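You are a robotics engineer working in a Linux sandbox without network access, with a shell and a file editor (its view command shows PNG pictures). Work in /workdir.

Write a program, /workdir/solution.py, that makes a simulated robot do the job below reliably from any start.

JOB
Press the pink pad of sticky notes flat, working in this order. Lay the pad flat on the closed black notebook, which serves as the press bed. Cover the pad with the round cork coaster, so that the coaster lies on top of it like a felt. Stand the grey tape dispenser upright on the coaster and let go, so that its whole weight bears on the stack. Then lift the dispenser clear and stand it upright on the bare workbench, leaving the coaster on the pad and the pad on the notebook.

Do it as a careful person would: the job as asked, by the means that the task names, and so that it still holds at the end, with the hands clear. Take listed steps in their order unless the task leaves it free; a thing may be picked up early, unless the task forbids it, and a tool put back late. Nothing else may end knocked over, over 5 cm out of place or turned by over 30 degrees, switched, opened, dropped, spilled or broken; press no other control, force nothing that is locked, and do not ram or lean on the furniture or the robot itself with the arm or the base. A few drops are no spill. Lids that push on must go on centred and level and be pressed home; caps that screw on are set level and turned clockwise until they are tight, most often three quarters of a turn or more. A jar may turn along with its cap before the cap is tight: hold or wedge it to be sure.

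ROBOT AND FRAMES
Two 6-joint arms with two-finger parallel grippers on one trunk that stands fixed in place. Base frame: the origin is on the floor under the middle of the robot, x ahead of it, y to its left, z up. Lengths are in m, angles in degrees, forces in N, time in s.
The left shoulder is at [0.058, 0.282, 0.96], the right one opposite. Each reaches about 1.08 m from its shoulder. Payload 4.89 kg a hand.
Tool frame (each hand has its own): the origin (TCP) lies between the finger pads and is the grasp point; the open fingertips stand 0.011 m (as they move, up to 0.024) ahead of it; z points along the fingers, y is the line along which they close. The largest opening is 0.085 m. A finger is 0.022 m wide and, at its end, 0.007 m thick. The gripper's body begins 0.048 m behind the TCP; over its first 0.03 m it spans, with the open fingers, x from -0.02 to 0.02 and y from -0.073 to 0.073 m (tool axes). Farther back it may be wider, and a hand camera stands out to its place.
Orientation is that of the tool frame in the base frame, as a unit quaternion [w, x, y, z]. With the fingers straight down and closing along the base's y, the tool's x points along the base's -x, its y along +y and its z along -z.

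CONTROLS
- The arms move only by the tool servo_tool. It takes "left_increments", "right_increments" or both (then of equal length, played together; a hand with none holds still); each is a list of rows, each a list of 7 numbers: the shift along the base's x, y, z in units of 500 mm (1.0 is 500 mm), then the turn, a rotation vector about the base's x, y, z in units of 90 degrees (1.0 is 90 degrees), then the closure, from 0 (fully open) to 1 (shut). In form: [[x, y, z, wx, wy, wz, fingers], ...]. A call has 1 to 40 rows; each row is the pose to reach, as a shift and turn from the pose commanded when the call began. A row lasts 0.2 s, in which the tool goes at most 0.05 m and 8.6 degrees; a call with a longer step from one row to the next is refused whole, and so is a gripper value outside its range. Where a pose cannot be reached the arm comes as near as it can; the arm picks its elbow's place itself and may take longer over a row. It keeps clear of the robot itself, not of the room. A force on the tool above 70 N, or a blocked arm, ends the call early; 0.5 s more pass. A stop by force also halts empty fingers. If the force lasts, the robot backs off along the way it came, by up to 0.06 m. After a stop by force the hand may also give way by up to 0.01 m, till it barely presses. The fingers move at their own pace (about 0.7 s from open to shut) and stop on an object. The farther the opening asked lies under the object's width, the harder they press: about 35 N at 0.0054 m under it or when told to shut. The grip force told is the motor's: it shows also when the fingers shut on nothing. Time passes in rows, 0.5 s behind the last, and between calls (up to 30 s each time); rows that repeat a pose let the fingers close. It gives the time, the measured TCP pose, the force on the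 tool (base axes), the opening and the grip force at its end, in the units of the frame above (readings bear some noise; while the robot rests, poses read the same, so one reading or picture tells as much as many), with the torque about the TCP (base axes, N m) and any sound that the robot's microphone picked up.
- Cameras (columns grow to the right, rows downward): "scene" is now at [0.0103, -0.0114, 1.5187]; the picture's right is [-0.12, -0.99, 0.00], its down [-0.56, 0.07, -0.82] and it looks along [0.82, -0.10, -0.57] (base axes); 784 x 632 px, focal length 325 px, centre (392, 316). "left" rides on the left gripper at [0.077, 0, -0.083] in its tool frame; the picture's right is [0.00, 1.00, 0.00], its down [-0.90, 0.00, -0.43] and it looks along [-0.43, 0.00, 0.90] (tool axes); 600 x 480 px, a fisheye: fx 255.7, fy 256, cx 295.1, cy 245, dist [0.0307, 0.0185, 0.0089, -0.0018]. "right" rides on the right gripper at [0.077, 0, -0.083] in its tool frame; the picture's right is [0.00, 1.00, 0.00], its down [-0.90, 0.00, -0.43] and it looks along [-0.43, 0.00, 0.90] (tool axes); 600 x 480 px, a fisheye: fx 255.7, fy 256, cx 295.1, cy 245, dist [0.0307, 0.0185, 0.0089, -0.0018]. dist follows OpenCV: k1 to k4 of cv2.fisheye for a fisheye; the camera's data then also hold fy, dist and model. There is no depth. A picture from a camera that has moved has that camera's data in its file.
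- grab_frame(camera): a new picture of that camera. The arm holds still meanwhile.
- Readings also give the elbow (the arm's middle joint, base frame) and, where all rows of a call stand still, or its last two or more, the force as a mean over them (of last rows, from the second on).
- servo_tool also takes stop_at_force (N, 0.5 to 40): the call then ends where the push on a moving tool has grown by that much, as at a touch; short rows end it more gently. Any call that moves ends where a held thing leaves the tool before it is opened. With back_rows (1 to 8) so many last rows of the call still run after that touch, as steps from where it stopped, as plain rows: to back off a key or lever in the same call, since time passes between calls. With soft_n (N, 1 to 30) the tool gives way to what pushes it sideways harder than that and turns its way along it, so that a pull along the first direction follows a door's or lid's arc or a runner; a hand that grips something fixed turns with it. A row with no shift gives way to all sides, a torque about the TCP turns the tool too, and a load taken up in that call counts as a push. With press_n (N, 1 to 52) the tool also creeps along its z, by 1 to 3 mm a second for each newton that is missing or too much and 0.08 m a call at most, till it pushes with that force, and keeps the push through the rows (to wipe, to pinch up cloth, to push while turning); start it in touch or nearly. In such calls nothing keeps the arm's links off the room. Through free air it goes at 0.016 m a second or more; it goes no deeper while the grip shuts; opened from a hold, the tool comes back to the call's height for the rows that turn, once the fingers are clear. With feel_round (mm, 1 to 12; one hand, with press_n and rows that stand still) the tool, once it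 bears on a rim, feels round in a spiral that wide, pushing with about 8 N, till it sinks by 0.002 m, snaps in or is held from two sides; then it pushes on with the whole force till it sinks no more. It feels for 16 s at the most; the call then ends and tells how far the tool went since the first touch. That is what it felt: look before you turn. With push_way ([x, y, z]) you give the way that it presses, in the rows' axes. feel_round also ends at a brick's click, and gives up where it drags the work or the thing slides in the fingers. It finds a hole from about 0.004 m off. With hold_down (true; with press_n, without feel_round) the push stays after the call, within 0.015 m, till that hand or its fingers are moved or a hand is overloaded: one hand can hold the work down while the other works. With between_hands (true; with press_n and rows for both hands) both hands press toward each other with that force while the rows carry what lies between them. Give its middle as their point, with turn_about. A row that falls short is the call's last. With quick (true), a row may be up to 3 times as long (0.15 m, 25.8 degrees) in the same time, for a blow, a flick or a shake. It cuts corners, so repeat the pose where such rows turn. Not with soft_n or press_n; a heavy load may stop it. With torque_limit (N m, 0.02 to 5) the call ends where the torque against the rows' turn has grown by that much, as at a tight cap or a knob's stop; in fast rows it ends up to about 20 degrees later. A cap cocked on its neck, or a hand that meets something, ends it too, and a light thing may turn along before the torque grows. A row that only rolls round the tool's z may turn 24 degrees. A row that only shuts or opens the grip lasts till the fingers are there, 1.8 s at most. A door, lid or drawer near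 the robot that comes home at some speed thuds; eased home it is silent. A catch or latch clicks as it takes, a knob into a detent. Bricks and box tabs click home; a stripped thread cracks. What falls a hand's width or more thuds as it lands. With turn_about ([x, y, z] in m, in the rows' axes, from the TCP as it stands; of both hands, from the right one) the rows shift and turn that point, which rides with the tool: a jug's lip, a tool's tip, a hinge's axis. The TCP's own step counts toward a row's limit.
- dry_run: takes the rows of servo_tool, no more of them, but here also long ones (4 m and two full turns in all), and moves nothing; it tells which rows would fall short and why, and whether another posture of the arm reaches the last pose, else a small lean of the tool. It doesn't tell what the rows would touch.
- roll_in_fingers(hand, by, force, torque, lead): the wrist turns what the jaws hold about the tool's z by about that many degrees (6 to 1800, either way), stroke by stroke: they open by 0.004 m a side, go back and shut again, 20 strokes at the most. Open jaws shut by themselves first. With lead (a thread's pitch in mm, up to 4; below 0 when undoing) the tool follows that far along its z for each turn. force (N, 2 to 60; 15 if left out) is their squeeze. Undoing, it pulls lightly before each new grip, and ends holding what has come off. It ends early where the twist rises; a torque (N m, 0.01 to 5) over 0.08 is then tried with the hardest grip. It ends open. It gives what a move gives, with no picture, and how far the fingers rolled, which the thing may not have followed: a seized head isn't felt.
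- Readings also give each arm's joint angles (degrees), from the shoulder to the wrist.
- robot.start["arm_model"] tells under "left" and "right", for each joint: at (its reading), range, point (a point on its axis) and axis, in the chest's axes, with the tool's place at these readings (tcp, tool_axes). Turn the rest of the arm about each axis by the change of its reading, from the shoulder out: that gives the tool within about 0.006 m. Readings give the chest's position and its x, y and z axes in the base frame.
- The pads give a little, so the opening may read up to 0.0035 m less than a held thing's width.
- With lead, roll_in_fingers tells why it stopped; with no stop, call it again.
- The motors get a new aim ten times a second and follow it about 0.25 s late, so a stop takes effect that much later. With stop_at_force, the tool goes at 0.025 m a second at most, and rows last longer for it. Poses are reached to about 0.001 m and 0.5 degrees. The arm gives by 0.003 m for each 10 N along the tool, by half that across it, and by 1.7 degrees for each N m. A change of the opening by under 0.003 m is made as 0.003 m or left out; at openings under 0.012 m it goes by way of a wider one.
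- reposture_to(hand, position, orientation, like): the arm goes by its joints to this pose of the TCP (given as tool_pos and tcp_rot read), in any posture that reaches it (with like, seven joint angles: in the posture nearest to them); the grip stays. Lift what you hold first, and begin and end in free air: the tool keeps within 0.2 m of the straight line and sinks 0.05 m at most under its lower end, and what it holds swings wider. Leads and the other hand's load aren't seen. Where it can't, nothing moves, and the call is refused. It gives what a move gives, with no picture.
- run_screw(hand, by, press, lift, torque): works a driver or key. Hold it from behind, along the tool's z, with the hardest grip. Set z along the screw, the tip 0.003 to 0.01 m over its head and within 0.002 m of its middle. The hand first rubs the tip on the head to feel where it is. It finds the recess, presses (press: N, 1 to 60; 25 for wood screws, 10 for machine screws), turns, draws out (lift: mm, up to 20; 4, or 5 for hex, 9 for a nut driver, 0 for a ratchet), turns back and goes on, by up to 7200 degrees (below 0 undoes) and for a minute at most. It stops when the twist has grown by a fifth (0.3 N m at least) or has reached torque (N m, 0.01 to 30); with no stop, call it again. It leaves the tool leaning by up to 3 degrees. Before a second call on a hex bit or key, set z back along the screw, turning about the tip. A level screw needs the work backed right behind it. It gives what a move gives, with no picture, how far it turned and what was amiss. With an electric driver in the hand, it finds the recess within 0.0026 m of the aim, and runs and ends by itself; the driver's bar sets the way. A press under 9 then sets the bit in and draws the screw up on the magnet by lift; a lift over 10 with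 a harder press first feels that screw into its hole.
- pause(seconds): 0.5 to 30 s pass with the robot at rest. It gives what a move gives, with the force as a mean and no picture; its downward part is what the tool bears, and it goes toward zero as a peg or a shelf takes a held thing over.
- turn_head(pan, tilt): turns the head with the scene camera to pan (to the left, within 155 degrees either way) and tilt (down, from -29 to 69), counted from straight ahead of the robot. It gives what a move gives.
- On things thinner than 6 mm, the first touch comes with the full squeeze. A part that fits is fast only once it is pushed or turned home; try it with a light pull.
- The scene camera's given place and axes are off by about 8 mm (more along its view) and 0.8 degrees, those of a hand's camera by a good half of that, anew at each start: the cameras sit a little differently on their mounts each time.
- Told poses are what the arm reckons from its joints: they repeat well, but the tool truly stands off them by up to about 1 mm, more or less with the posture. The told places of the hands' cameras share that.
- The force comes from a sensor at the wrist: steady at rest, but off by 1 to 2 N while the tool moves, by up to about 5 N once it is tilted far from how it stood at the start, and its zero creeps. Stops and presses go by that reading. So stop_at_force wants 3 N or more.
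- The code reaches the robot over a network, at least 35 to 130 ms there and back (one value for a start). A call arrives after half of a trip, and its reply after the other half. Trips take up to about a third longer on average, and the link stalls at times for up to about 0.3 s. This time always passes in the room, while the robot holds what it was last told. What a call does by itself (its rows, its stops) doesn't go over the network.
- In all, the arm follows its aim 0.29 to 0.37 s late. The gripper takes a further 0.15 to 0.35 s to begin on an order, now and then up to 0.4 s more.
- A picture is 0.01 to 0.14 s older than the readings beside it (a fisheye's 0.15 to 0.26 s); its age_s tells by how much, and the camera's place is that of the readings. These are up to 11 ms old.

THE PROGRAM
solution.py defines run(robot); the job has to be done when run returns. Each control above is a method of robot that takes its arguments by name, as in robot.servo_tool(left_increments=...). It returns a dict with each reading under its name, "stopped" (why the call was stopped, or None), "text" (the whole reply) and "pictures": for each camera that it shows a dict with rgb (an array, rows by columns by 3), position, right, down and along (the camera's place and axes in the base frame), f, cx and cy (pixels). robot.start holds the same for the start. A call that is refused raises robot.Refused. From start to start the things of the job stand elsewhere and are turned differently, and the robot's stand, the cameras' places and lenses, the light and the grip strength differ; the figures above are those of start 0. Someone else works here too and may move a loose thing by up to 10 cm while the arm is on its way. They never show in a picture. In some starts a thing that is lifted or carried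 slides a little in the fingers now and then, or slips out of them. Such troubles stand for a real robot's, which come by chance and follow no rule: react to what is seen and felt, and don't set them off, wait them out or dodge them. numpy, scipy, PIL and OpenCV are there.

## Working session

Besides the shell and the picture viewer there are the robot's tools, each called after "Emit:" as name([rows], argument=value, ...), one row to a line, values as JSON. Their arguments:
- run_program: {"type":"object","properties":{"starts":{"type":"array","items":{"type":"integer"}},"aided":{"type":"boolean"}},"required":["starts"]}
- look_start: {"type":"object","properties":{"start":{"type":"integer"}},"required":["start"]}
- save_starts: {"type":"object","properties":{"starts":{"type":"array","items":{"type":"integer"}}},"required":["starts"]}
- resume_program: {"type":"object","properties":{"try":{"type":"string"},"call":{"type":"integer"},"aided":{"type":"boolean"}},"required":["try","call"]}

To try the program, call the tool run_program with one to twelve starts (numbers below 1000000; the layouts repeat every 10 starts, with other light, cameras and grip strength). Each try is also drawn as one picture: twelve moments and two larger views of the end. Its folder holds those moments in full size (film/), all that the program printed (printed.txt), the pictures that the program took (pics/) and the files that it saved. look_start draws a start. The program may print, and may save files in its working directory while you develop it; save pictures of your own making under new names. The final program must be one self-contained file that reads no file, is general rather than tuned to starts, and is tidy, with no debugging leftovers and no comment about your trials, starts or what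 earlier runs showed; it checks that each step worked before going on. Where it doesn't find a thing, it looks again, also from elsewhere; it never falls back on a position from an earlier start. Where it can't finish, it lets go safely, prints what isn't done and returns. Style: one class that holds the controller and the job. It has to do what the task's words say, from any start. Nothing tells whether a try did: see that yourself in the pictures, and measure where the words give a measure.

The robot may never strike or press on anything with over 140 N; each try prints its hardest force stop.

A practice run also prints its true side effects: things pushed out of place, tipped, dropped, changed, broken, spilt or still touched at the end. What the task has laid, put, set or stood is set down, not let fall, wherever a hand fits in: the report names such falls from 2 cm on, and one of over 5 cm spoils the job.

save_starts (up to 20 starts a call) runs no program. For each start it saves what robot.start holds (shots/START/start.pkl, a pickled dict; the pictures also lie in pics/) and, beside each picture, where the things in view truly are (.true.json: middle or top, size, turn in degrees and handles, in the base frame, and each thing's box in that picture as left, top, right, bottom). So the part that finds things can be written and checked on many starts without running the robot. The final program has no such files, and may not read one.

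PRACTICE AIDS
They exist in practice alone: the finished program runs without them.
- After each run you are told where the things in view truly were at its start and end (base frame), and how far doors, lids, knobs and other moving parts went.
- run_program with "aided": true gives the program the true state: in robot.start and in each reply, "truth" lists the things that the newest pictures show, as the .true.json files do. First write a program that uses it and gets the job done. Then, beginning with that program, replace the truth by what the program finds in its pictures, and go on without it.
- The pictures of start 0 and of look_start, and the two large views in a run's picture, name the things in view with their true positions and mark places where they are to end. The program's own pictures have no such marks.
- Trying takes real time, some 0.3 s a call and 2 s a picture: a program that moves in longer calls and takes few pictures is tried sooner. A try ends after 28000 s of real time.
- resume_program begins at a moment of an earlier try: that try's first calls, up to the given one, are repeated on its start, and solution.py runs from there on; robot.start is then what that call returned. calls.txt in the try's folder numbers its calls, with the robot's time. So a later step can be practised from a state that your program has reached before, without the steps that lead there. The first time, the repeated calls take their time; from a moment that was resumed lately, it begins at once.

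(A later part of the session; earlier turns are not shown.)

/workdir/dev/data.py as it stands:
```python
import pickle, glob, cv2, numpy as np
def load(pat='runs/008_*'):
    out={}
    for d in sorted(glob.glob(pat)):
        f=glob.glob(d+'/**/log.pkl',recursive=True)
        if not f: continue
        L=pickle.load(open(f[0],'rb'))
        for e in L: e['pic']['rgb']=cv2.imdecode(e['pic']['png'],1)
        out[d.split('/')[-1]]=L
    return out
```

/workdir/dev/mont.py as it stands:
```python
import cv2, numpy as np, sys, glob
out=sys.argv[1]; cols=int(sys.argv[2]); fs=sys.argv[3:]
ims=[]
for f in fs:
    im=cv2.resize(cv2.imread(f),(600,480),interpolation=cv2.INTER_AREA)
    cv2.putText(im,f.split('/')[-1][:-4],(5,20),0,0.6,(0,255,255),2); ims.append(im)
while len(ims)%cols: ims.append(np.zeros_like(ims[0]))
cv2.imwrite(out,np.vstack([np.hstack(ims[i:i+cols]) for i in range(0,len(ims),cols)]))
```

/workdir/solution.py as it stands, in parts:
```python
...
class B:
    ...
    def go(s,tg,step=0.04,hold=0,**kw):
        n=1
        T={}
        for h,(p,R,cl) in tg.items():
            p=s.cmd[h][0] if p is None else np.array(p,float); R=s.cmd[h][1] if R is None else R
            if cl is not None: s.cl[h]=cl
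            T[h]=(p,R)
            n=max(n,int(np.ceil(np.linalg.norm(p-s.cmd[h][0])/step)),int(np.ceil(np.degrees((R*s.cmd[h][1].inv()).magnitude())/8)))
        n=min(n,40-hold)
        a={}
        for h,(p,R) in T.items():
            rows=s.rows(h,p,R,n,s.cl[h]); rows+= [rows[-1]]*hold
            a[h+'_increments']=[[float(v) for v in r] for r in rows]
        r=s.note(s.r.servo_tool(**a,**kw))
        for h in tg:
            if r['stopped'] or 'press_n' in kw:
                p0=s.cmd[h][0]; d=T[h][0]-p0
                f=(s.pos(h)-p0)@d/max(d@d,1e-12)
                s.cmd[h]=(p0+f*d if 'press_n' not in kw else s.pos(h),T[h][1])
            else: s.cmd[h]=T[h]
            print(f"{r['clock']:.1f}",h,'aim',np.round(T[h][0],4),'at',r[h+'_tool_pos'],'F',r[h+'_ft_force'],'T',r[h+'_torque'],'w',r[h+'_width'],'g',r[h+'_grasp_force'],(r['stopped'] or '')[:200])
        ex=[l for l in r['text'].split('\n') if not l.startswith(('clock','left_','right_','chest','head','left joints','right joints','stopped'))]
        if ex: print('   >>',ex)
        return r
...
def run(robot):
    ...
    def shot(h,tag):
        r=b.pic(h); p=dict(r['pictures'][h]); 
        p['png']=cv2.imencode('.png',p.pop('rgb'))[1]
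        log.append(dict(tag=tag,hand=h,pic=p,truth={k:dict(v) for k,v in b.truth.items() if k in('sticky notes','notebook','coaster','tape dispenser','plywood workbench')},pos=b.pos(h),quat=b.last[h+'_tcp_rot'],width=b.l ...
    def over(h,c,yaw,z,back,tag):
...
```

View /workdir/dev/a.png

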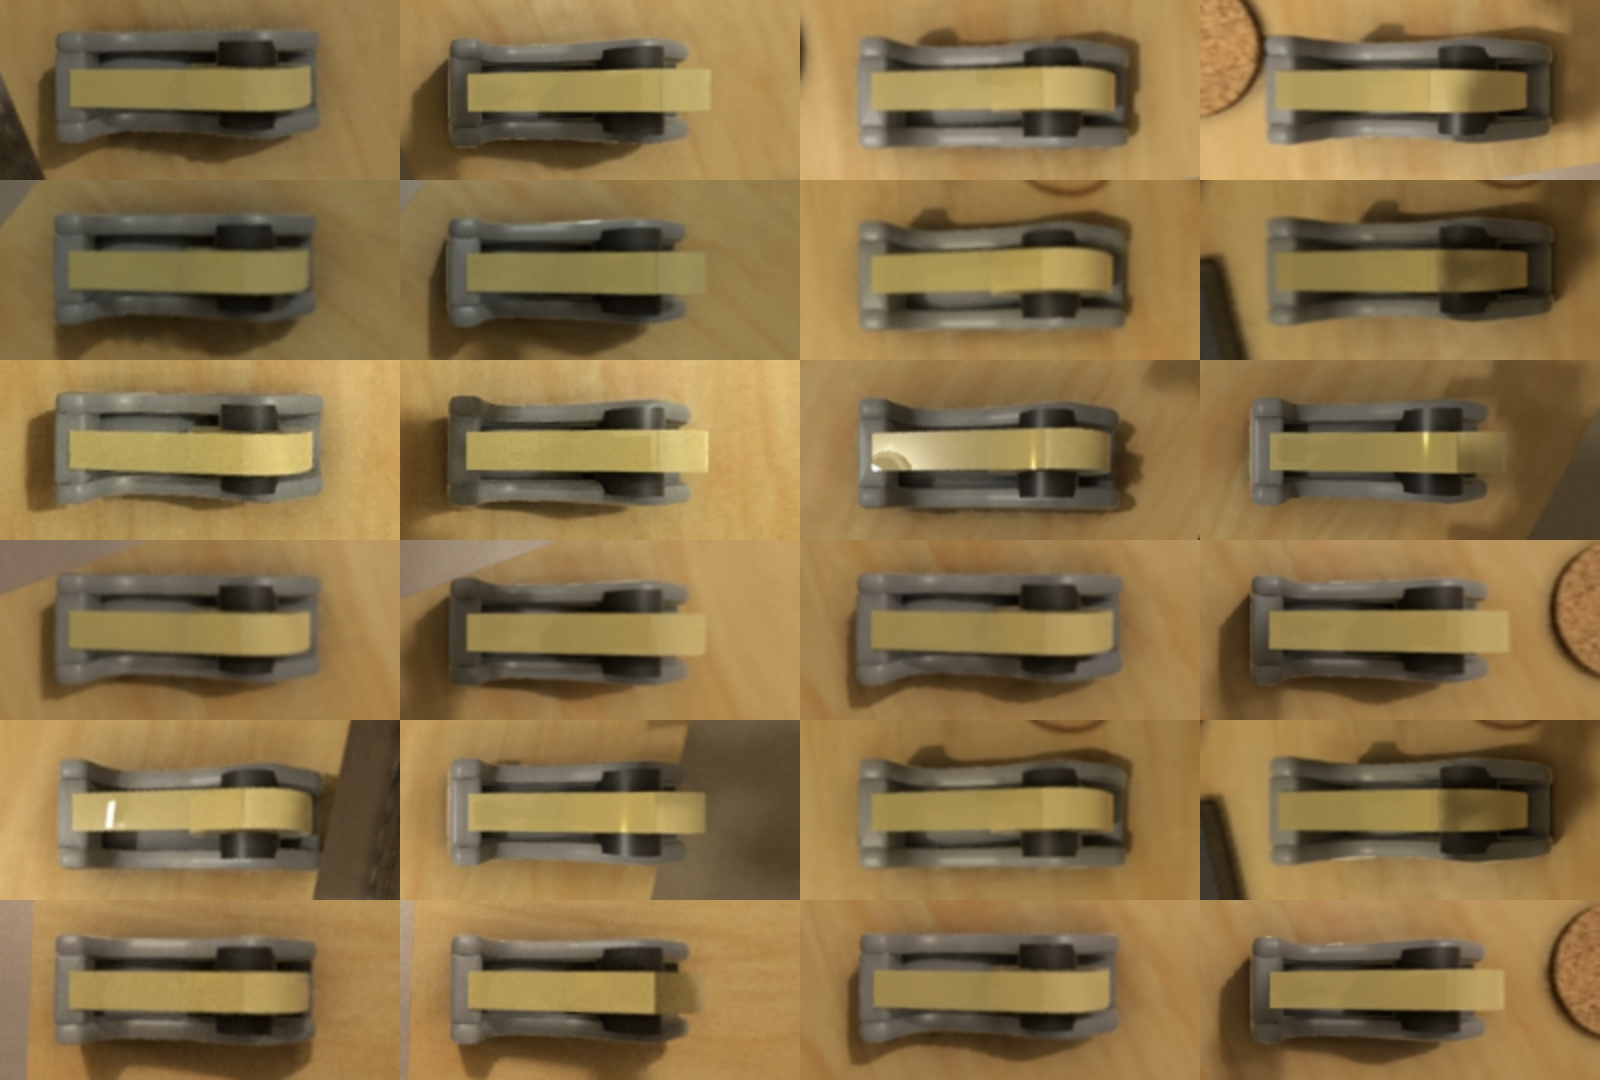

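```bash
cd /workdir; python3 - <<'E'
import pickle,numpy as np
for s in range(20):
    d=pickle.load(open(f'shots/{s}/start.pkl','rb'))
    print(s,d['left_tool_pos'],d['left_tcp_rot'],d['right_tool_pos'],d['right_tcp_rot'],d['chest position'],d['chest axes'][0])
print(d.keys())
for h in ('left','right'):
    m=d['arm_model'][h]; print(h,{k:v for k,v in m.items() if k!='joints'}); 
    for j in m['joints']: print(j)
E
```

```text
0 [0.5823, 0.2799, 1.0482] [0.0, 0.0, 1.0, 0.0] [0.5343, -0.1705, 1.0593] [0.001, 0.001, 1.0, 0.001] [-0.0001, -0.0, 0.96] [1.0, -0.0004, 0.0]
1 [0.5774, 0.3001, 1.043] [0.0, 0.001, 1.0, 0.0] [0.5457, -0.1286, 1.016] [0.0, 0.001, 1.0, 0.0] [0.0, 0.0, 0.9599] [1.0, -0.0004, 0.0]
2 [0.6349, 0.3158, 0.9906] [0.0, 0.001, 1.0, 0.0] [0.5216, -0.2042, 0.9983] [0.0, -0.001, 1.0, -0.001] [0.0001, -0.0001, 0.9601] [1.0, -0.0004, 0.0]
3 [0.6646, 0.3009, 0.9514] [0.001, 0.001, 1.0, 0.001] [0.6564, -0.2847, 0.9618] [0.0, 0.001, 1.0, 0.0] [0.0, 0.0001, 0.96] [1.0, -0.0004, 0.0]
4 [0.559, 0.3424, 1.0544] [0.0, 0.0, 1.0, 0.0] [0.6932, -0.1585, 0.9607] [0.0, 0.001, 1.0, 0.0] [-0.0, -0.0, 0.9601] [1.0, -0.0004, 0.0]
5 [0.6853, 0.3095, 1.0059] [0.0, 0.0, 1.0, 0.0] [0.5475, -0.2326, 1.0063] [0.0, 0.001, 1.0, 0.0] [0.0001, 0.0002, 0.9601] [1.0, -0.0004, 0.0]
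6 [0.6075, 0.2744, 0.9542] [0.0, 0.0, 1.0, 0.0] [0.5344, -0.1691, 1.0267] [-0.001, 0.001, 1.0, 0.0] [-0.0, -0.0001, 0.9601] [1.0, -0.0004, 0.0]
7 [0.72, 0.338, 0.9536] [-0.001, -0.001, 1.0, 0.0] [0.6867, -0.3709, 0.9913] [0.0, 0.0, 1.0, 0.0] [-0.0, -0.0001, 0.9603] [1.0, 0.0, 0.0]
8 [0.6567, 0.3733, 1.0158] [0.0, 0.001, 1.0, 0.0] [0.4257, -0.5647, 1.1341] [0.0, 0.0, 1.0, 0.0] [0.0002, 0.0, 0.96] [1.0, -0.0004, 0.0]
9 [0.6187, 0.2744, 1.005] [0.0, 0.001, 1.0, 0.0] [0.6301, -0.3211, 1.025] [0.0, 0.0, 1.0, 0.001] [0.0001, 0.0001, 0.9602] [1.0, -0.0004, 0.0]
10 [0.6271, 0.3653, 1.0572] [0.0, -0.001, 1.0, 0.0] [0.5973, -0.1884, 0.9986] [0.001, 0.0, 1.0, 0.001] [0.0002, 0.0001, 0.96] [1.0, -0.0004, 0.0]
11 [0.4992, 0.3531, 0.9645] [0.001, 0.002, 1.0, 0.0] [0.5508, -0.104, 0.9985] [0.0, 0.0, 1.0, 0.0] [-0.0002, -0.0001, 0.9598] [1.0, -0.0004, 0.0]
12 [0.5386, 0.1562, 1.0253] [0.001, 0.0, 1.0, 0.0] [0.5601, -0.2056, 1.0408] [0.0, 0.001, 1.0, 0.0] [-0.0001, -0.0001, 0.9601] [1.0, -0.0004, 0.0]
13 [0.6748, 0.3679, 0.9958] [0.0, 0.0, 1.0, 0.0] [0.725, -0.3043, 0.9895] [0.0, 0.001, 1.0, 0.0] [-0.0, -0.0001, 0.96] [1.0, -0.0004, 0.0]
14 [0.5773, 0.3193, 1.0047] [0.0, 0.0, 1.0, 0.0] [0.6056, -0.2308, 1.0552] [0.0, 0.0, 1.0, 0.0] [0.0, -0.0001, 0.9599] [1.0, -0.0004, 0.0]
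15 [0.6452, 0.2291, 0.9953] [0.0, 0.0, 1.0, 0.0] [0.5862, -0.2745, 0.9943] [0.0, 0.0, 1.0, 0.0] [0.0001, 0.0, 0.96] [1.0, -0.0004, 0.0]
16 [0.6086, 0.2175, 0.9697] [0.0, 0.001, 1.0, 0.0] [0.6727, -0.2414, 0.9978] [0.001, 0.001, 1.0, -0.001] [-0.0, 0.0001, 0.9601] [1.0, -0.0004, 0.0]
17 [0.5335, 0.173, 0.9856] [0.0, 0.002, 1.0, -0.001] [0.5302, -0.1836, 0.9724] [0.0, 0.0, 1.0, 0.0] [-0.0, -0.0004, 0.9598] [1.0, -0.0004, 0.0]
18 [0.6234, 0.4392, 0.9859] [0.0, 0.0, 1.0, 0.0] [0.5449, -0.1307, 1.0388] [0.0, 0.001, 1.0, 0.001] [0.0, -0.0, 0.9601] [1.0, -0.0004, 0.0]
19 [0.6791, 0.3371, 1.0223] [0.0, 0.0, 1.0, 0.0] [0.6506, -0.2896, 0.9705] [0.0, 0.0, 1.0, 0.0] [-0.0001, 0.0, 0.9602] [1.0, -0.0004, 0.0]
dict_keys(['stopped', 'text', 'clock', 'left_tool_pos', 'left_tcp_rot', 'left_ft_force', 'left_torque', 'left_width', 'left_grasp_force', 'left_joint angles', 'left_elbow', 'right_tool_pos', 'right_tcp_rot', 'right_ft_force', 'right_torque', 'right_width', 'right_grasp_force', 'right_joint angles', 'right_elbow', 'chest position', 'chest axes', 'head pan, tilt', 'pictures', 'arm_model'])
left {'at': [-4.79, 17.95, 0.0, 86.81, 104.76, 89.98, -4.82], 'range': [[-170.0, 170.0], [-95.0, 112.0], [0.0, 0.0], [2.0, 164.0], [-66.0, 273.0], [-170.0, 170.0], [-175.0, 175.0]], 'point': [[0.06, 0.42, 0.0], [0.0715, 0.2825, 0.0], [0.0715, 0.2825, 0.0], [0.1911, 0.424, 0.4043], [0.5689, 0.4556, 0.3044], [0.5795, 0.3291, 0.3044], [0.6791, 0.3374, 0.2044]], 'axis': [[0.0, 0.0, -1.0], [-0.0836, 0.9965, 0.0], [0.0, 0.0, 0.0], [-0.0836, 0.9965, 0.0], [0.0836, -0.9965, 0.0], [0.9965, 0.0836, -0.0002], [0.0001, 0.0003, 1.0]], 'slides': [False, False, False, False, False, False, False], 'tcp': [0.6791, 0.3374, 0.0623], 'tool_axes': [[-1.0, 0.0005, 0.0001], [0.0005, 1.0, -0.0003], [-0.0001, -0.0003,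 -1.0]]}Traceback (most recent call last):
  File "<stdin>", line 8, in <module>
KeyError: 'joints'
```

```bash
cd /workdir; for r in 005 006; do echo == $r; tail -n 32 runs/${r}_start0/printed.txt | cut -c1-210; done; ls runs/006_start0/pics/*.png | tr '\n' ' '
```

```text
== 005
59.9 left aim [0.7764 0.1785 0.775 ] at [0.7759, 0.1784, 0.7814] F [-0.5, 0.1, 0.6] T [-0.02, -0.06, 0.02] w 0.0452 g 0.1 stopped in row 12 (left hand): the force on the tool changed by as much as was asked; th
60.8 left aim [0.7764 0.1785 0.7826] at [0.7759, 0.1784, 0.7826] F [-0.3, 0.1, 0.4] T [-0.01, -0.05, 0.01] w 0.0452 g 0.1 
62.4 right aim [0.7056 0.0775 0.775 ] at [0.7057, 0.0775, 0.7954] F [-0.3, 0.9, 1.2] T [-0.1, -0.05, 0.01] w 0.0452 g 0.4 stopped in row 5 (right hand): the force on the tool changed by as much as was asked; th
63.4 right aim [0.7056 0.0775 0.7966] at [0.7058, 0.0774, 0.7962] F [-0.4, 0.9, 0.2] T [-0.1, -0.05, 0.0] w 0.0452 g 0.0 
{'left': np.float64(0.7826), 'right': np.float64(0.7966)} 0.7823724424685888
64.9 left aim [0.7746 0.176  0.7826] at [0.7743, 0.1759, 0.7825] F [0.5, 0.1, 0.2] T [0.0, 0.06, 0.01] w 0.0452 g 0.0 
64.9 right aim [0.7074 0.08   0.7966] at [0.7076, 0.0801, 0.7965] F [-0.1, 0.9, 0.3] T [-0.11, -0.01, 0.0] w 0.0452 g 0.0 
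66.3 left aim [0.7735 0.1744 0.7826] at [0.773, 0.1741, 0.7824] F [0.1, 0.2, 0.2] T [-0.03, 0.0, 0.0] w 0.0452 g 0.0 
66.3 right aim [0.7085 0.0816 0.7966] at [0.7084, 0.0816, 0.7964] F [-0.1, 0.4, 0.6] T [-0.05, 0.02, 0.01] w 0.0452 g 0.1 
67.6 left aim [0.7729 0.1736 0.7826] at [0.773, 0.1741, 0.7824] F [-0.4, 0.2, 0.4] T [-0.01, -0.07, 0.0] w 0.0452 g 0.0 
67.6 right aim [0.7091 0.0824 0.7966] at [0.7095, 0.0825, 0.7964] F [-0.4, 0.4, 0.4] T [-0.05, -0.04, 0.01] w 0.0452 g 0.1 
69.0 left aim [0.7723 0.1728 0.7826] at [0.7721, 0.1731, 0.7826] F [-0.4, 0.4, 0.1] T [-0.05, -0.05, 0.0] w 0.0452 g 0.0 
69.0 right aim [0.7097 0.0832 0.7966] at [0.7097, 0.0836, 0.7964] F [-0.4, 0.1, 0.6] T [-0.02, -0.05, 0.01] w 0.0452 g 0.1 
70.3 left aim [0.7718 0.1719 0.7826] at [0.7718, 0.172, 0.7825] F [0.0, 0.6, 0.2] T [-0.07, 0.01, 0.02] w 0.0452 g 0.0 
70.3 right aim [0.7102 0.0841 0.7966] at [0.7107, 0.0844, 0.7965] F [-0.3, 0.1, 0.4] T [-0.02, -0.04, 0.0] w 0.0452 g 0.0 
72.2 left aim [0.7718 0.1719 0.7926] at [0.7714, 0.1723, 0.7923] F [-0.6, 0.1, 0.1] T [-0.01, -0.1, -0.01] w 0.0452 g 0.1 
72.2 right aim [0.7102 0.0841 0.8066] at [0.7106, 0.0844, 0.806] F [-0.5, 0.5, 0.0] T [-0.08, -0.04, -0.01] w 0.0452 g 0.1 
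74.0 left aim [0.7718 0.1719 0.8186] at [0.7715, 0.1721, 0.8185] F [-0.4, 0.2, -0.2] T [-0.03, -0.07, 0.0] w 0.0452 g 0.1 
74.0 right aim [0.7102 0.0841 0.8326] at [0.7105, 0.0841, 0.8323] F [-0.6, -0.1, 0.6] T [0.03, -0.07, -0.03] w 0.0452 g 0.1 
{'name': 'coaster', 'centre': [0.74, 0.127, 0.763], 'size': [0.1, 0.1, 0.006], 'yaw': 72.0, 'tilt': 0, 'foot_top_z': [0.76, 0.766]}
76.5 left aim [0.7648 0.0839 0.8186] at [0.7646, 0.084, 0.8186] F [-0.2, 0.4, 0.0] T [-0.04, -0.04, 0.0] w 0.0452 g 0.1 
76.5 right aim [ 0.7032 -0.0039  0.8326] at [0.7033, -0.0039, 0.8321] F [0.0, 0.7, 0.8] T [-0.1, 0.02, -0.01] w 0.0452 g 0.0 
78.8 left aim [ 0.7578 -0.0041  0.8186] at [0.7573, -0.0042, 0.8184] F [0.1, 0.2, -0.1] T [-0.03, 0.0, 0.0] w 0.0452 g 0.0 
78.8 right aim [ 0.6962 -0.0919  0.8326] at [0.6966, -0.092, 0.8324] F [-0.1, 0.9, 0.6] T [-0.12, 0.01, 0.0] w 0.0452 g 0.1 
{'name': 'coaster', 'centre': [0.74, 0.127, 0.763], 'size': [0.1, 0.1, 0.006], 'yaw': 72.0, 'tilt': 0, 'foot_top_z': [0.76, 0.766]}
81.8 left aim [ 0.7578 -0.0041  0.8006] at [0.7573, -0.0044, 0.8007] F [0.1, 0.6, 0.2] T [-0.09, 0.0, 0.03] w 0.0452 g 0.1 
81.8 right aim [ 0.6962 -0.0919  0.8146] at [0.6967, -0.0916, 0.8144] F [-0.6, 0.2, 0.6] T [-0.02, -0.06, 0.01] w 0.0452 g 0.0 
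83.7 left aim [0.7635 0.0041 0.8006] at [0.7632, 0.0038, 0.8003] F [-0.4, 0.0, -0.1] T [-0.02, -0.09, 0.01] w 0.0452 g 0.1 
83.7 right aim [ 0.6905 -0.1001  0.8146] at [0.6909, -0.1002, 0.8148] F [-0.2, 0.8, 0.3] T [-0.11, 0.01, 0.0] w 0.0452 g 0.1 
85.5 left aim [0.7658 0.0074 0.8826] at [0.7654, 0.0072, 0.882] F [-0.5, -0.2, -0.6] T [0.04, -0.09, -0.01] w 0.0452 g 0.1 
85.5 right aim [ 0.6882 -0.1034  0.8966] at [0.6887, -0.1038, 0.8962] F [-0.2, 0.8, 0.2] T [-0.11, -0.01, 0.0] w 0.0452 g 0.0 
{'name': 'coaster', 'centre': [0.74, 0.127, 0.763], 'size': [0.1, 0.1, 0.006], 'yaw': 72.0, 'tilt': 0, 'foot_top_z': [0.76, 0.766]} {'name': 'sticky notes', 'centre': [0.727, -0.048, 0.778], 'size': [0.076, 0.0
== 006
73.0 left aim [0.7481 0.2199 0.775 ] at [0.7475, 0.2199, 0.7815] F [0.1, 0.5, 0.4] T [-0.04, 0.03, 0.03] w 0.0452 g 0.0 stopped in row 12 (left hand): the force on the tool changed by as much as was asked; the 
73.9 left aim [0.7481 0.2199 0.7827] at [0.7476, 0.2197, 0.7826] F [0.6, 0.1, 0.1] T [-0.02, 0.08, 0.01] w 0.0452 g 0.0 
76.9 right aim [0.7059 0.1041 0.775 ] at [0.7062, 0.1036, 0.7827] F [-0.2, 0.6, 1.0] T [-0.08, -0.02, 0.0] w 0.0452 g 0.0 stopped in row 12 (right hand): the force on the tool changed by as much as was asked; t
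77.8 right aim [0.7059 0.1041 0.7839] at [0.7062, 0.1035, 0.7835] F [-0.3, 0.8, 0.6] T [-0.11, -0.04, 0.0] w 0.0452 g 0.0 
{'left': np.float64(0.7827), 'right': np.float64(0.7838999999999999)} 0.7823724424685888
79.5 left aim [0.7471 0.2171 0.7827] at [0.7464, 0.2169, 0.7826] F [0.4, 0.5, -0.4] T [-0.08, 0.05, 0.0] w 0.0452 g 0.0 
79.5 right aim [0.7069 0.1069 0.7839] at [0.7068, 0.1062, 0.7837] F [-0.3, 0.9, 0.7] T [-0.12, -0.02, 0.01] w 0.0452 g 0.0 
80.8 left aim [0.7464 0.2152 0.7827] at [0.7461, 0.2147, 0.7826] F [0.1, 0.6, -0.2] T [-0.07, 0.02, 0.0] w 0.0452 g 0.0 
80.8 right aim [0.7076 0.1088 0.7839] at [0.7083, 0.1082, 0.7838] F [-0.1, 0.1, 0.3] T [0.0, 0.01, 0.0] w 0.0452 g 0.1 
82.2 left aim [0.746  0.2143 0.7827] at [0.7458, 0.2138, 0.7826] F [0.1, 0.0, 0.0] T [0.0, 0.02, 0.01] w 0.0452 g 0.1 
82.2 right aim [0.708  0.1097 0.7839] at [0.7083, 0.1093, 0.7836] F [-0.5, 0.1, 0.3] T [0.0, -0.06, 0.0] w 0.0452 g 0.1 
83.5 left aim [0.7457 0.2134 0.7827] at [0.7458, 0.2139, 0.7826] F [-0.1, 0.2, -0.2] T [-0.03, -0.02, 0.0] w 0.0452 g 0.1 
83.5 right aim [0.7083 0.1106 0.7839] at [0.7084, 0.1102, 0.7837] F [-0.5, 0.3, 0.4] T [-0.04, -0.06, -0.01] w 0.0452 g 0.1 
84.8 left aim [0.7453 0.2124 0.7827] at [0.7455, 0.2131, 0.7826] F [1.3, 2.9, 0.0] T [-0.02, -0.02, 0.05] w 0.0456 g 0.6 
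84.8 right aim [0.7087 0.1116 0.7839] at [0.7084, 0.1105, 0.7836] F [-1.7, -2.2, 0.8] T [-0.07, -0.03, 0.0] w 0.0452 g 0.1 
86.8 left aim [0.7453 0.2124 0.7927] at [0.7458, 0.213, 0.7921] F [1.1, 3.4, -0.3] T [-0.02, 0.01, 0.0] w 0.0456 g 0.3 
86.8 right aim [0.7087 0.1116 0.7939] at [0.7086, 0.1105, 0.7935] F [-1.2, -2.6, 0.7] T [-0.08, -0.03, -0.05] w 0.0452 g 0.3 
88.5 left aim [0.7453 0.2124 0.8187] at [0.745, 0.2131, 0.8185] F [1.7, 2.4, -0.3] T [0.01, -0.03, 0.06] w 0.0456 g 1.0 
88.5 right aim [0.7087 0.1116 0.8199] at [0.7083, 0.11, 0.8193] F [-2.0, -2.0, -0.3] T [-0.05, -0.01, 0.0] w 0.0452 g 0.7 
{'name': 'coaster', 'centre': [0.726, 0.161, 0.799], 'size': [0.1, 0.1, 0.006], 'yaw': 71.0, 'tilt': 0, 'foot_top_z': [0.796, 0.802]}
91.4 left aim [0.7453 0.1074 0.8187] at [0.7456, 0.1082, 0.8189] F [1.5, 3.2, 0.1] T [0.0, -0.04, 0.06] w 0.0456 g 0.5 
91.4 right aim [0.7087 0.0066 0.8199] at [0.7087, 0.0056, 0.8196] F [-1.8, -2.1, 0.3] T [-0.12, 0.03, 0.02] w 0.0456 g 0.8 
94.2 left aim [0.7453 0.0024 0.8187] at [0.7453, 0.0029, 0.8182] F [2.1, 3.1, 0.1] T [0.06, -0.03, 0.07] w 0.0456 g 1.4 
94.2 right aim [ 0.7087 -0.0984  0.8199] at [0.7087, -0.0996, 0.8196] F [-2.3, -2.4, 0.7] T [-0.15, 0.02, 0.04] w 0.0456 g 0.7 
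{'name': 'coaster', 'centre': [0.727, -0.049, 0.799], 'size': [0.1, 0.1, 0.006], 'yaw': 71.0, 'tilt': 0, 'foot_top_z': [0.796, 0.802]}
97.0 left aim [0.7453 0.0024 0.8007] at [0.7452, 0.0029, 0.8046] F [1.2, 1.5, -0.1] T [-0.03, 0.02, 0.05] w 0.0456 g 1.2 stopped in row 10 (right hand): the force on the tool changed by as much as was asked; th
97.0 right aim [ 0.7087 -0.0984  0.8019] at [0.7083, -0.1001, 0.806] F [-1.7, -1.0, 0.8] T [-0.01, -0.06, 0.01] w 0.0452 g 0.3 stopped in row 10 (right hand): the force on the tool changed by as much as was ask
99.0 left aim [0.7488 0.0118 0.8046] at [0.7486, 0.0117, 0.8049] F [-0.1, -0.1, -0.6] T [0.01, -0.04, 0.01] w 0.0452 g 0.0 
99.0 right aim [ 0.7052 -0.1078  0.8058] at [0.7055, -0.1084, 0.8057] F [-0.6, 0.8, 0.6] T [-0.12, -0.07, 0.02] w 0.0452 g 0.1 
100.5 left aim [0.7501 0.0156 0.8827] at [0.7496, 0.0155, 0.8829] F [0.0, -0.2, -0.2] T [0.03, -0.01, 0.0] w 0.0452 g 0.1 
100.5 right aim [ 0.7039 -0.1116  0.8839] at [0.7039, -0.1122, 0.8835] F [-0.3, 0.6, -0.1] T [-0.06, -0.03, -0.04] w 0.0452 g 0.1 
{'name': 'coaster', 'centre': [0.726, -0.048, 0.786], 'size': [0.1, 0.1, 0.006], 'yaw': 72.0, 'tilt': 0, 'foot_top_z': [0.783, 0.789]} {'name': 'sticky notes', 'centre': [0.727, -0.048, 0.778], 'size': [0.076, 
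runs/006_start0/pics/049_left.png runs/006_start0/pics/056_left.png runs/006_start0/pics/058_left.png runs/006_start0/pics/060_left.png runs/006_start0/pics/064_left.png runs/006_start0/pics/065_right.png runs/006_start0/pics/078_left.png runs/006_start0/pics/079_right.png runs/006_start0/pics/082_left.png runs/006_start0/pics/083_right.png runs/006_start0/pics/087_left.png runs/006_start0/pics/088_right.png runs/006_start0/pics/093_left.png runs/006_start0/pics/094_right.png 
```

```bash
cd /workdir; python3 dev/mont.py dev/a.png 3 runs/006_start0/pics/{064_left,078_left,079_right,087_left,088_right,093_left}.png
```

```text
(no output)
```

View /workdir/dev/a.png

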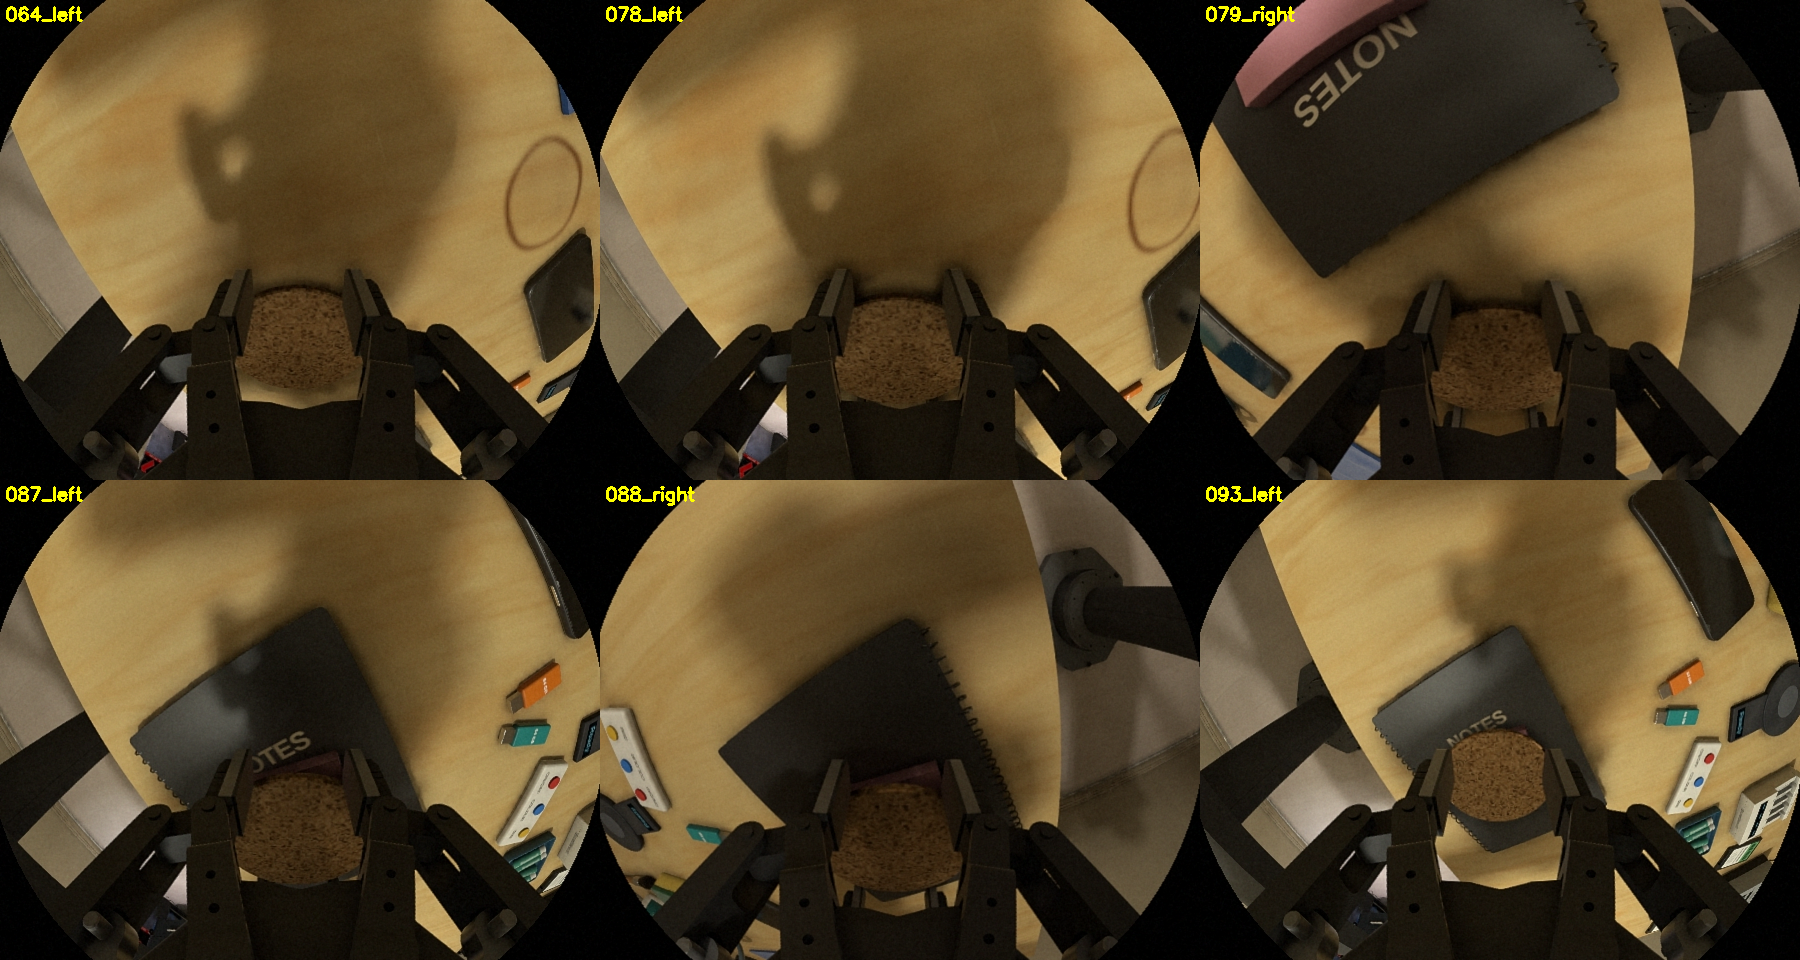

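```bash
cd /workdir; cat > dev/job.py <<'E'
"""Press a pad of sticky notes flat between a notebook and a coaster, with a tape dispenser as the weight.

The things are found in the hand cameras' pictures by colour and outline. The pad and the dispenser are gripped
by one hand. The coaster is wider than the jaws, so both hands hold it by its rim between their four fingertips.
Lengths are in m, angles in degrees, forces in N. A place is (x, y, yaw) in the base frame.
"""
import itertools

import cv2
import numpy as np
from scipy.optimize import least_squares
from scipy.spatial.transform import Rotation

HANDS = ('left', 'right')
SIDE = {'left': 1, 'right': -1}
UP = np.array([0.0, 0.0, 1.0])

# The things in the order in which they are stacked: length, width, height.
SIZE = {'notebook': (0.155, 0.210, 0.013), 'pad': (0.076, 0.076, 0.010),
        'coaster': (0.100, 0.100, 0.006), 'dispenser': (0.150, 0.058, 0.072)}
# What is recognised of each (of the dispenser, its strip of tape): length, width, lower and upper height.
MARK = {'notebook': (0.155, 0.210, 0.0, 0.013), 'pad': (0.076, 0.076, 0.0, 0.010),
        'coaster': (0.100, 0.100, 0.0, 0.006), 'dispenser': (0.118, 0.019, 0.062, 0.062)}

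OPEN = 0.085            # widest opening of the jaws
FORK = 0.045            # opening with which two fingertips cradle the coaster's rim
RIM = 0.0545            # distance from the coaster's middle to the TCP of such a fork in touch
RIM_GAP = 0.008         # play left round the rim while a fork comes and goes
SQUEEZE = 6.0           # force with which the two forks hold the coaster
TOUCH = 4.0             # force that counts as a touch
TRAVEL = 0.15           # height over the bench at which an empty hand travels
CELL = 0.004            # cell size of rectified pictures and of the map of the bench
MAP_CORNER, MAP_SHAPE = np.array([0.35, -0.9]), (210, 450)
# Pairs of places (left hand, right hand) from which the bench is searched; the first two pairs are always used.
LOOKOUTS = [((0.78, 0.38, 0), (0.78, -0.40, 0)), ((0.78, 0.12, 0), (0.78, -0.14, 0)),
            ((0.66, 0.26, 0), (0.66, -0.26, 0)), ((0.80, 0.58, 30), (0.80, -0.60, -30)),
            ((0.86, 0.30, 70), (0.86, -0.30, -70)), ((0.72, 0.16, -70), (0.72, -0.16, 70))]


def ramp(x, low, high):
    return np.clip((x - low) / (high - low), 0, 1)


def axes_at(yaw):
    """Matrix whose rows are the x and y axes of a frame turned by yaw."""
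    c, s = np.cos(np.radians(yaw)), np.sin(np.radians(yaw))
    return np.array([[c, s], [-s, c]])


def at_height(xy, z):
    xy = np.asarray(xy, float)
    return np.concatenate([xy, np.broadcast_to(z, xy.shape[:-1])[..., None]], -1)


def lattice(xs, ys):
    return np.stack(np.meshgrid(xs, ys, indexing='ij'), -1)


def wrap(angle, period):
    return (angle + period / 2) % period - period / 2


def apart(a, b):
    return float(np.linalg.norm(np.subtract(a[:2], b[:2])))


def fingertip(opening):
    """How far the fingertips stand ahead of the TCP: they swing forward as the jaws close."""
    return np.sqrt(0.05715 ** 2 - (0.0376 - (OPEN - opening) / 2) ** 2) - 0.032


def beyond(name, local, size):
    """Signed distance from a thing's outline to points given in its own frame."""
    if name == 'coaster':
        return np.linalg.norm(local, axis=-1) - size[0] / 2
    excess = abs(local) - np.array(size[:2]) / 2
    return np.linalg.norm(np.maximum(excess, 0), axis=-1) + np.minimum(excess.max(-1), 0)


def outline(name):
    """Points on the recognised outline of a thing, and their outward normals, in its own frame."""
    length, width = MARK[name][:2]
    if name == 'coaster':
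        normals = np.array([axes_at(a)[0] for a in range(0, 360, 5)])
        return normals * length / 2, normals
    sides = [(axes_at(90 * k), t) for k in range(4) for t in np.linspace(-0.8, 0.8, 18)]
    return (np.array([(out + t * along) * (length / 2, width / 2) for (out, along), t in sides]),
            np.array([out for (out, _), _ in sides]))


class PadPress:
    """The controller and the job. A step that goes wrong raises RuntimeError and is tried anew."""

    def __init__(self, robot):
        self.robot = robot
        self.reading = robot.start
        chest, chest_axes = np.array(robot.start['chest position']), np.array(robot.start['chest axes'])
        self.pivot = {h: chest + np.array(robot.start['arm_model'][h]['point'][0]) @ chest_axes for h in HANDS}
        self.opening = {h: OPEN for h in HANDS}
        self.mount = {h: np.zeros(6) for h in HANDS}    # correction of each camera's place and axes
        self.calibrated = set()
        self.wood = {}                                  # the bench's colour in each camera
        self.bench = None                               # height of the bench top
        self.bare = np.zeros(MAP_SHAPE, np.float32)
        self.steepest = np.zeros(MAP_SHAPE, np.float32)
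        self.place = {}                                 # where each thing is
        self.foot = {}                                  # the height of its underside
        self.held = None                                # (name, hands) of what is being held
        self.rest_force = None
        self.dispenser_home = None
        self.pressed = False

    # ------------------------------------------------------------------ moving

    def position(self, hand):
        return np.array(self.reading[hand + '_tool_pos'])

    def orientation(self, hand):
        w, x, y, z = self.reading[hand + '_tcp_rot']
        return Rotation.from_quat([x, y, z, w])

    def yaw(self, hand):
        across = self.orientation(hand).apply([0, 1, 0])
        return np.degrees(np.arctan2(-across[0], across[1]))

    def bearing(self, hand, xy):
        """Direction from the arm's pivot to xy; the wrist's range is centred on this yaw."""
        way = np.asarray(xy)[..., :2] - self.pivot[hand][:2]
        return np.degrees(np.arctan2(way[..., 1], way[..., 0]))

    def slack(self, hand, xy, z):
        """Reach to spare with the fingers pointing down at this point, short of a nearly straight elbow."""
        radius = np.linalg.norm(np.asarray(xy)[..., :2] - self.pivot[hand][:2], axis=-1)
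        outward = np.sqrt(np.maximum(radius ** 2 - 0.134 ** 2, 0)) - 0.1
        return 0.803 - np.hypot(outward, z + 0.242 - self.pivot[hand][2])

    def play(self, paths, **options):
        """Run each hand's list of (shift, turn) from its present pose. Tells whether the motion was stopped."""
        count = len(next(iter(paths.values())))
        turning = any(turn.magnitude() > 2.5 for path in paths.values() for _, turn in path)
        batch = 18 if turning else 40
        for first in range(0, count, batch):
            rows = {}
            for hand, path in paths.items():
                done, turned = path[first - 1] if first else (np.zeros(3), Rotation.identity())
                closure = 1 - self.opening[hand] / OPEN
                rows[hand + '_increments'] = [
                    np.r_[(shift - done) / 0.5, (turn * turned.inv()).as_rotvec(degrees=True) / 90, closure].tolist()
                    for shift, turn in path[first:first + batch]]
            self.reading = self.robot.servo_tool(**rows, **options)
            if self.reading['stopped']:
                return True
        return False

    def shift(self, shifts, step, **options):
        """Shift the hands without turning them. Tells whether the motion was stopped."""
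        count = max(1, int(np.ceil(max(np.linalg.norm(s) for s in shifts.values()) / step)))
        return self.play({hand: [(s * k / count, Rotation.identity()) for k in range(1, count + 1)]
                          for hand, s in shifts.items()}, **options)

    def move(self, goals, step=0.04):
        """Take each hand straight to its (point, yaw), fingers down, and let it settle."""
        ways = {h: (point - self.position(h), yaw - self.yaw(h)) for h, (point, yaw) in goals.items()}
        count = 1 + int(max(max(np.linalg.norm(s) / step, abs(a) / 7.5) for s, a in ways.values()))
        paths = {}
        for hand, (way, angle) in ways.items():
            upright = Rotation.from_euler('ZY', [self.yaw(hand), 180], degrees=True)
            righting = (upright * self.orientation(hand).inv()).as_rotvec()
            paths[hand] = [(way * t, Rotation.from_euler('z', angle * t, degrees=True) * Rotation.from_rotvec(righting * t))
                           for t in np.minimum(np.arange(1, count + 3) / count, 1)]
        if self.play(paths) or any(np.linalg.norm(self.position(h) - goals[h][0]) > 0.006 for h in goals):
            raise RuntimeError('a hand did not get to its place')

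    def rise(self, hands, height):
        """Lift the hands that are lower than height straight up, as far as they reach."""
        lifts = {}
        for hand in hands:
            here = self.position(hand)
            goal = height
            while goal > here[2] and self.slack(hand, here, goal) < -0.008:
                goal -= 0.005
            if goal > here[2] + 0.004:
                lifts[hand] = UP * (goal - here[2])
        if lifts:
            self.shift(lifts, 0.025)

    def within_reach(self, hand, xy, z):
        """The point at height z that is nearest to xy and within the hand's reach."""
        xy = np.array(xy[:2], float)
        while self.slack(hand, xy, z) < 0:
            xy -= 0.003 * axes_at(self.bearing(hand, xy))[0]
        return at_height(xy, z)

    def travel(self, goals, opening=OPEN):
        """Take empty hands over everything on the bench to their (point, yaw); an idle hand keeps out of the way."""
        height = self.bench + TRAVEL
        self.rise(HANDS, height)
        over = {h: (self.within_reach(h, point, max(point[2], height)), yaw) for h, (point, yaw) in goals.items()}
        for hand in HANDS:
            self.opening[hand] = opening if hand in goals else OPEN
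            parking = np.array([0.5, 0.5 * SIDE[hand], height + 0.07])
            if hand not in goals and apart(self.position(hand), parking) > 0.02:
                self.move({hand: (parking, 0)})
        self.move(over)
        if any(np.linalg.norm(over[h][0] - goals[h][0]) > 0.002 for h in goals):
            self.move(goals, 0.025)

    def lower(self, hands, depth, force=TOUCH, step=0.003):
        """Go down gently by depth at the most. Tells whether something was touched."""
        return self.shift({hand: -UP * depth for hand in hands}, step, stop_at_force=force)

    def wait(self, hands, rows=3):
        self.play({hand: [(np.zeros(3), Rotation.identity())] * rows for hand in hands})

    def set_opening(self, hands, opening):
        self.opening.update({hand: opening for hand in hands})
        self.wait(hands, 4)

    # ------------------------------------------------------------------ seeing

    def camera(self, view, mount=None):
        mount = self.mount[view['hand']] if mount is None else mount
        return view['position'] + mount[:3] @ view['axes'], Rotation.from_rotvec(mount[3:]).as_matrix() @ view['axes']

    def project(self, view, points):
        origin, axes = self.camera(view)
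        local = (points - origin) @ axes.T
        radius = np.hypot(local[..., 0], local[..., 1]) + 1e-9
        angle = np.arctan2(radius, local[..., 2])
        scale = angle * np.polyval([*view['dist'][::-1], 1], angle ** 2) / radius
        return local[..., :2] * scale[..., None] * (view['f'], view['fy']) + (view['cx'], view['cy'])

    def sample(self, view, layers, points):
        pixels = self.project(view, points).astype(np.float32)
        return [cv2.remap(view[layer], pixels, None, cv2.INTER_LINEAR) for layer in layers]

    def unhidden(self, view):
        """Mask of the pixels that lie within the lens's circle and show no gripper."""
        rows, columns = np.indices(view['rgb'].shape[:2])
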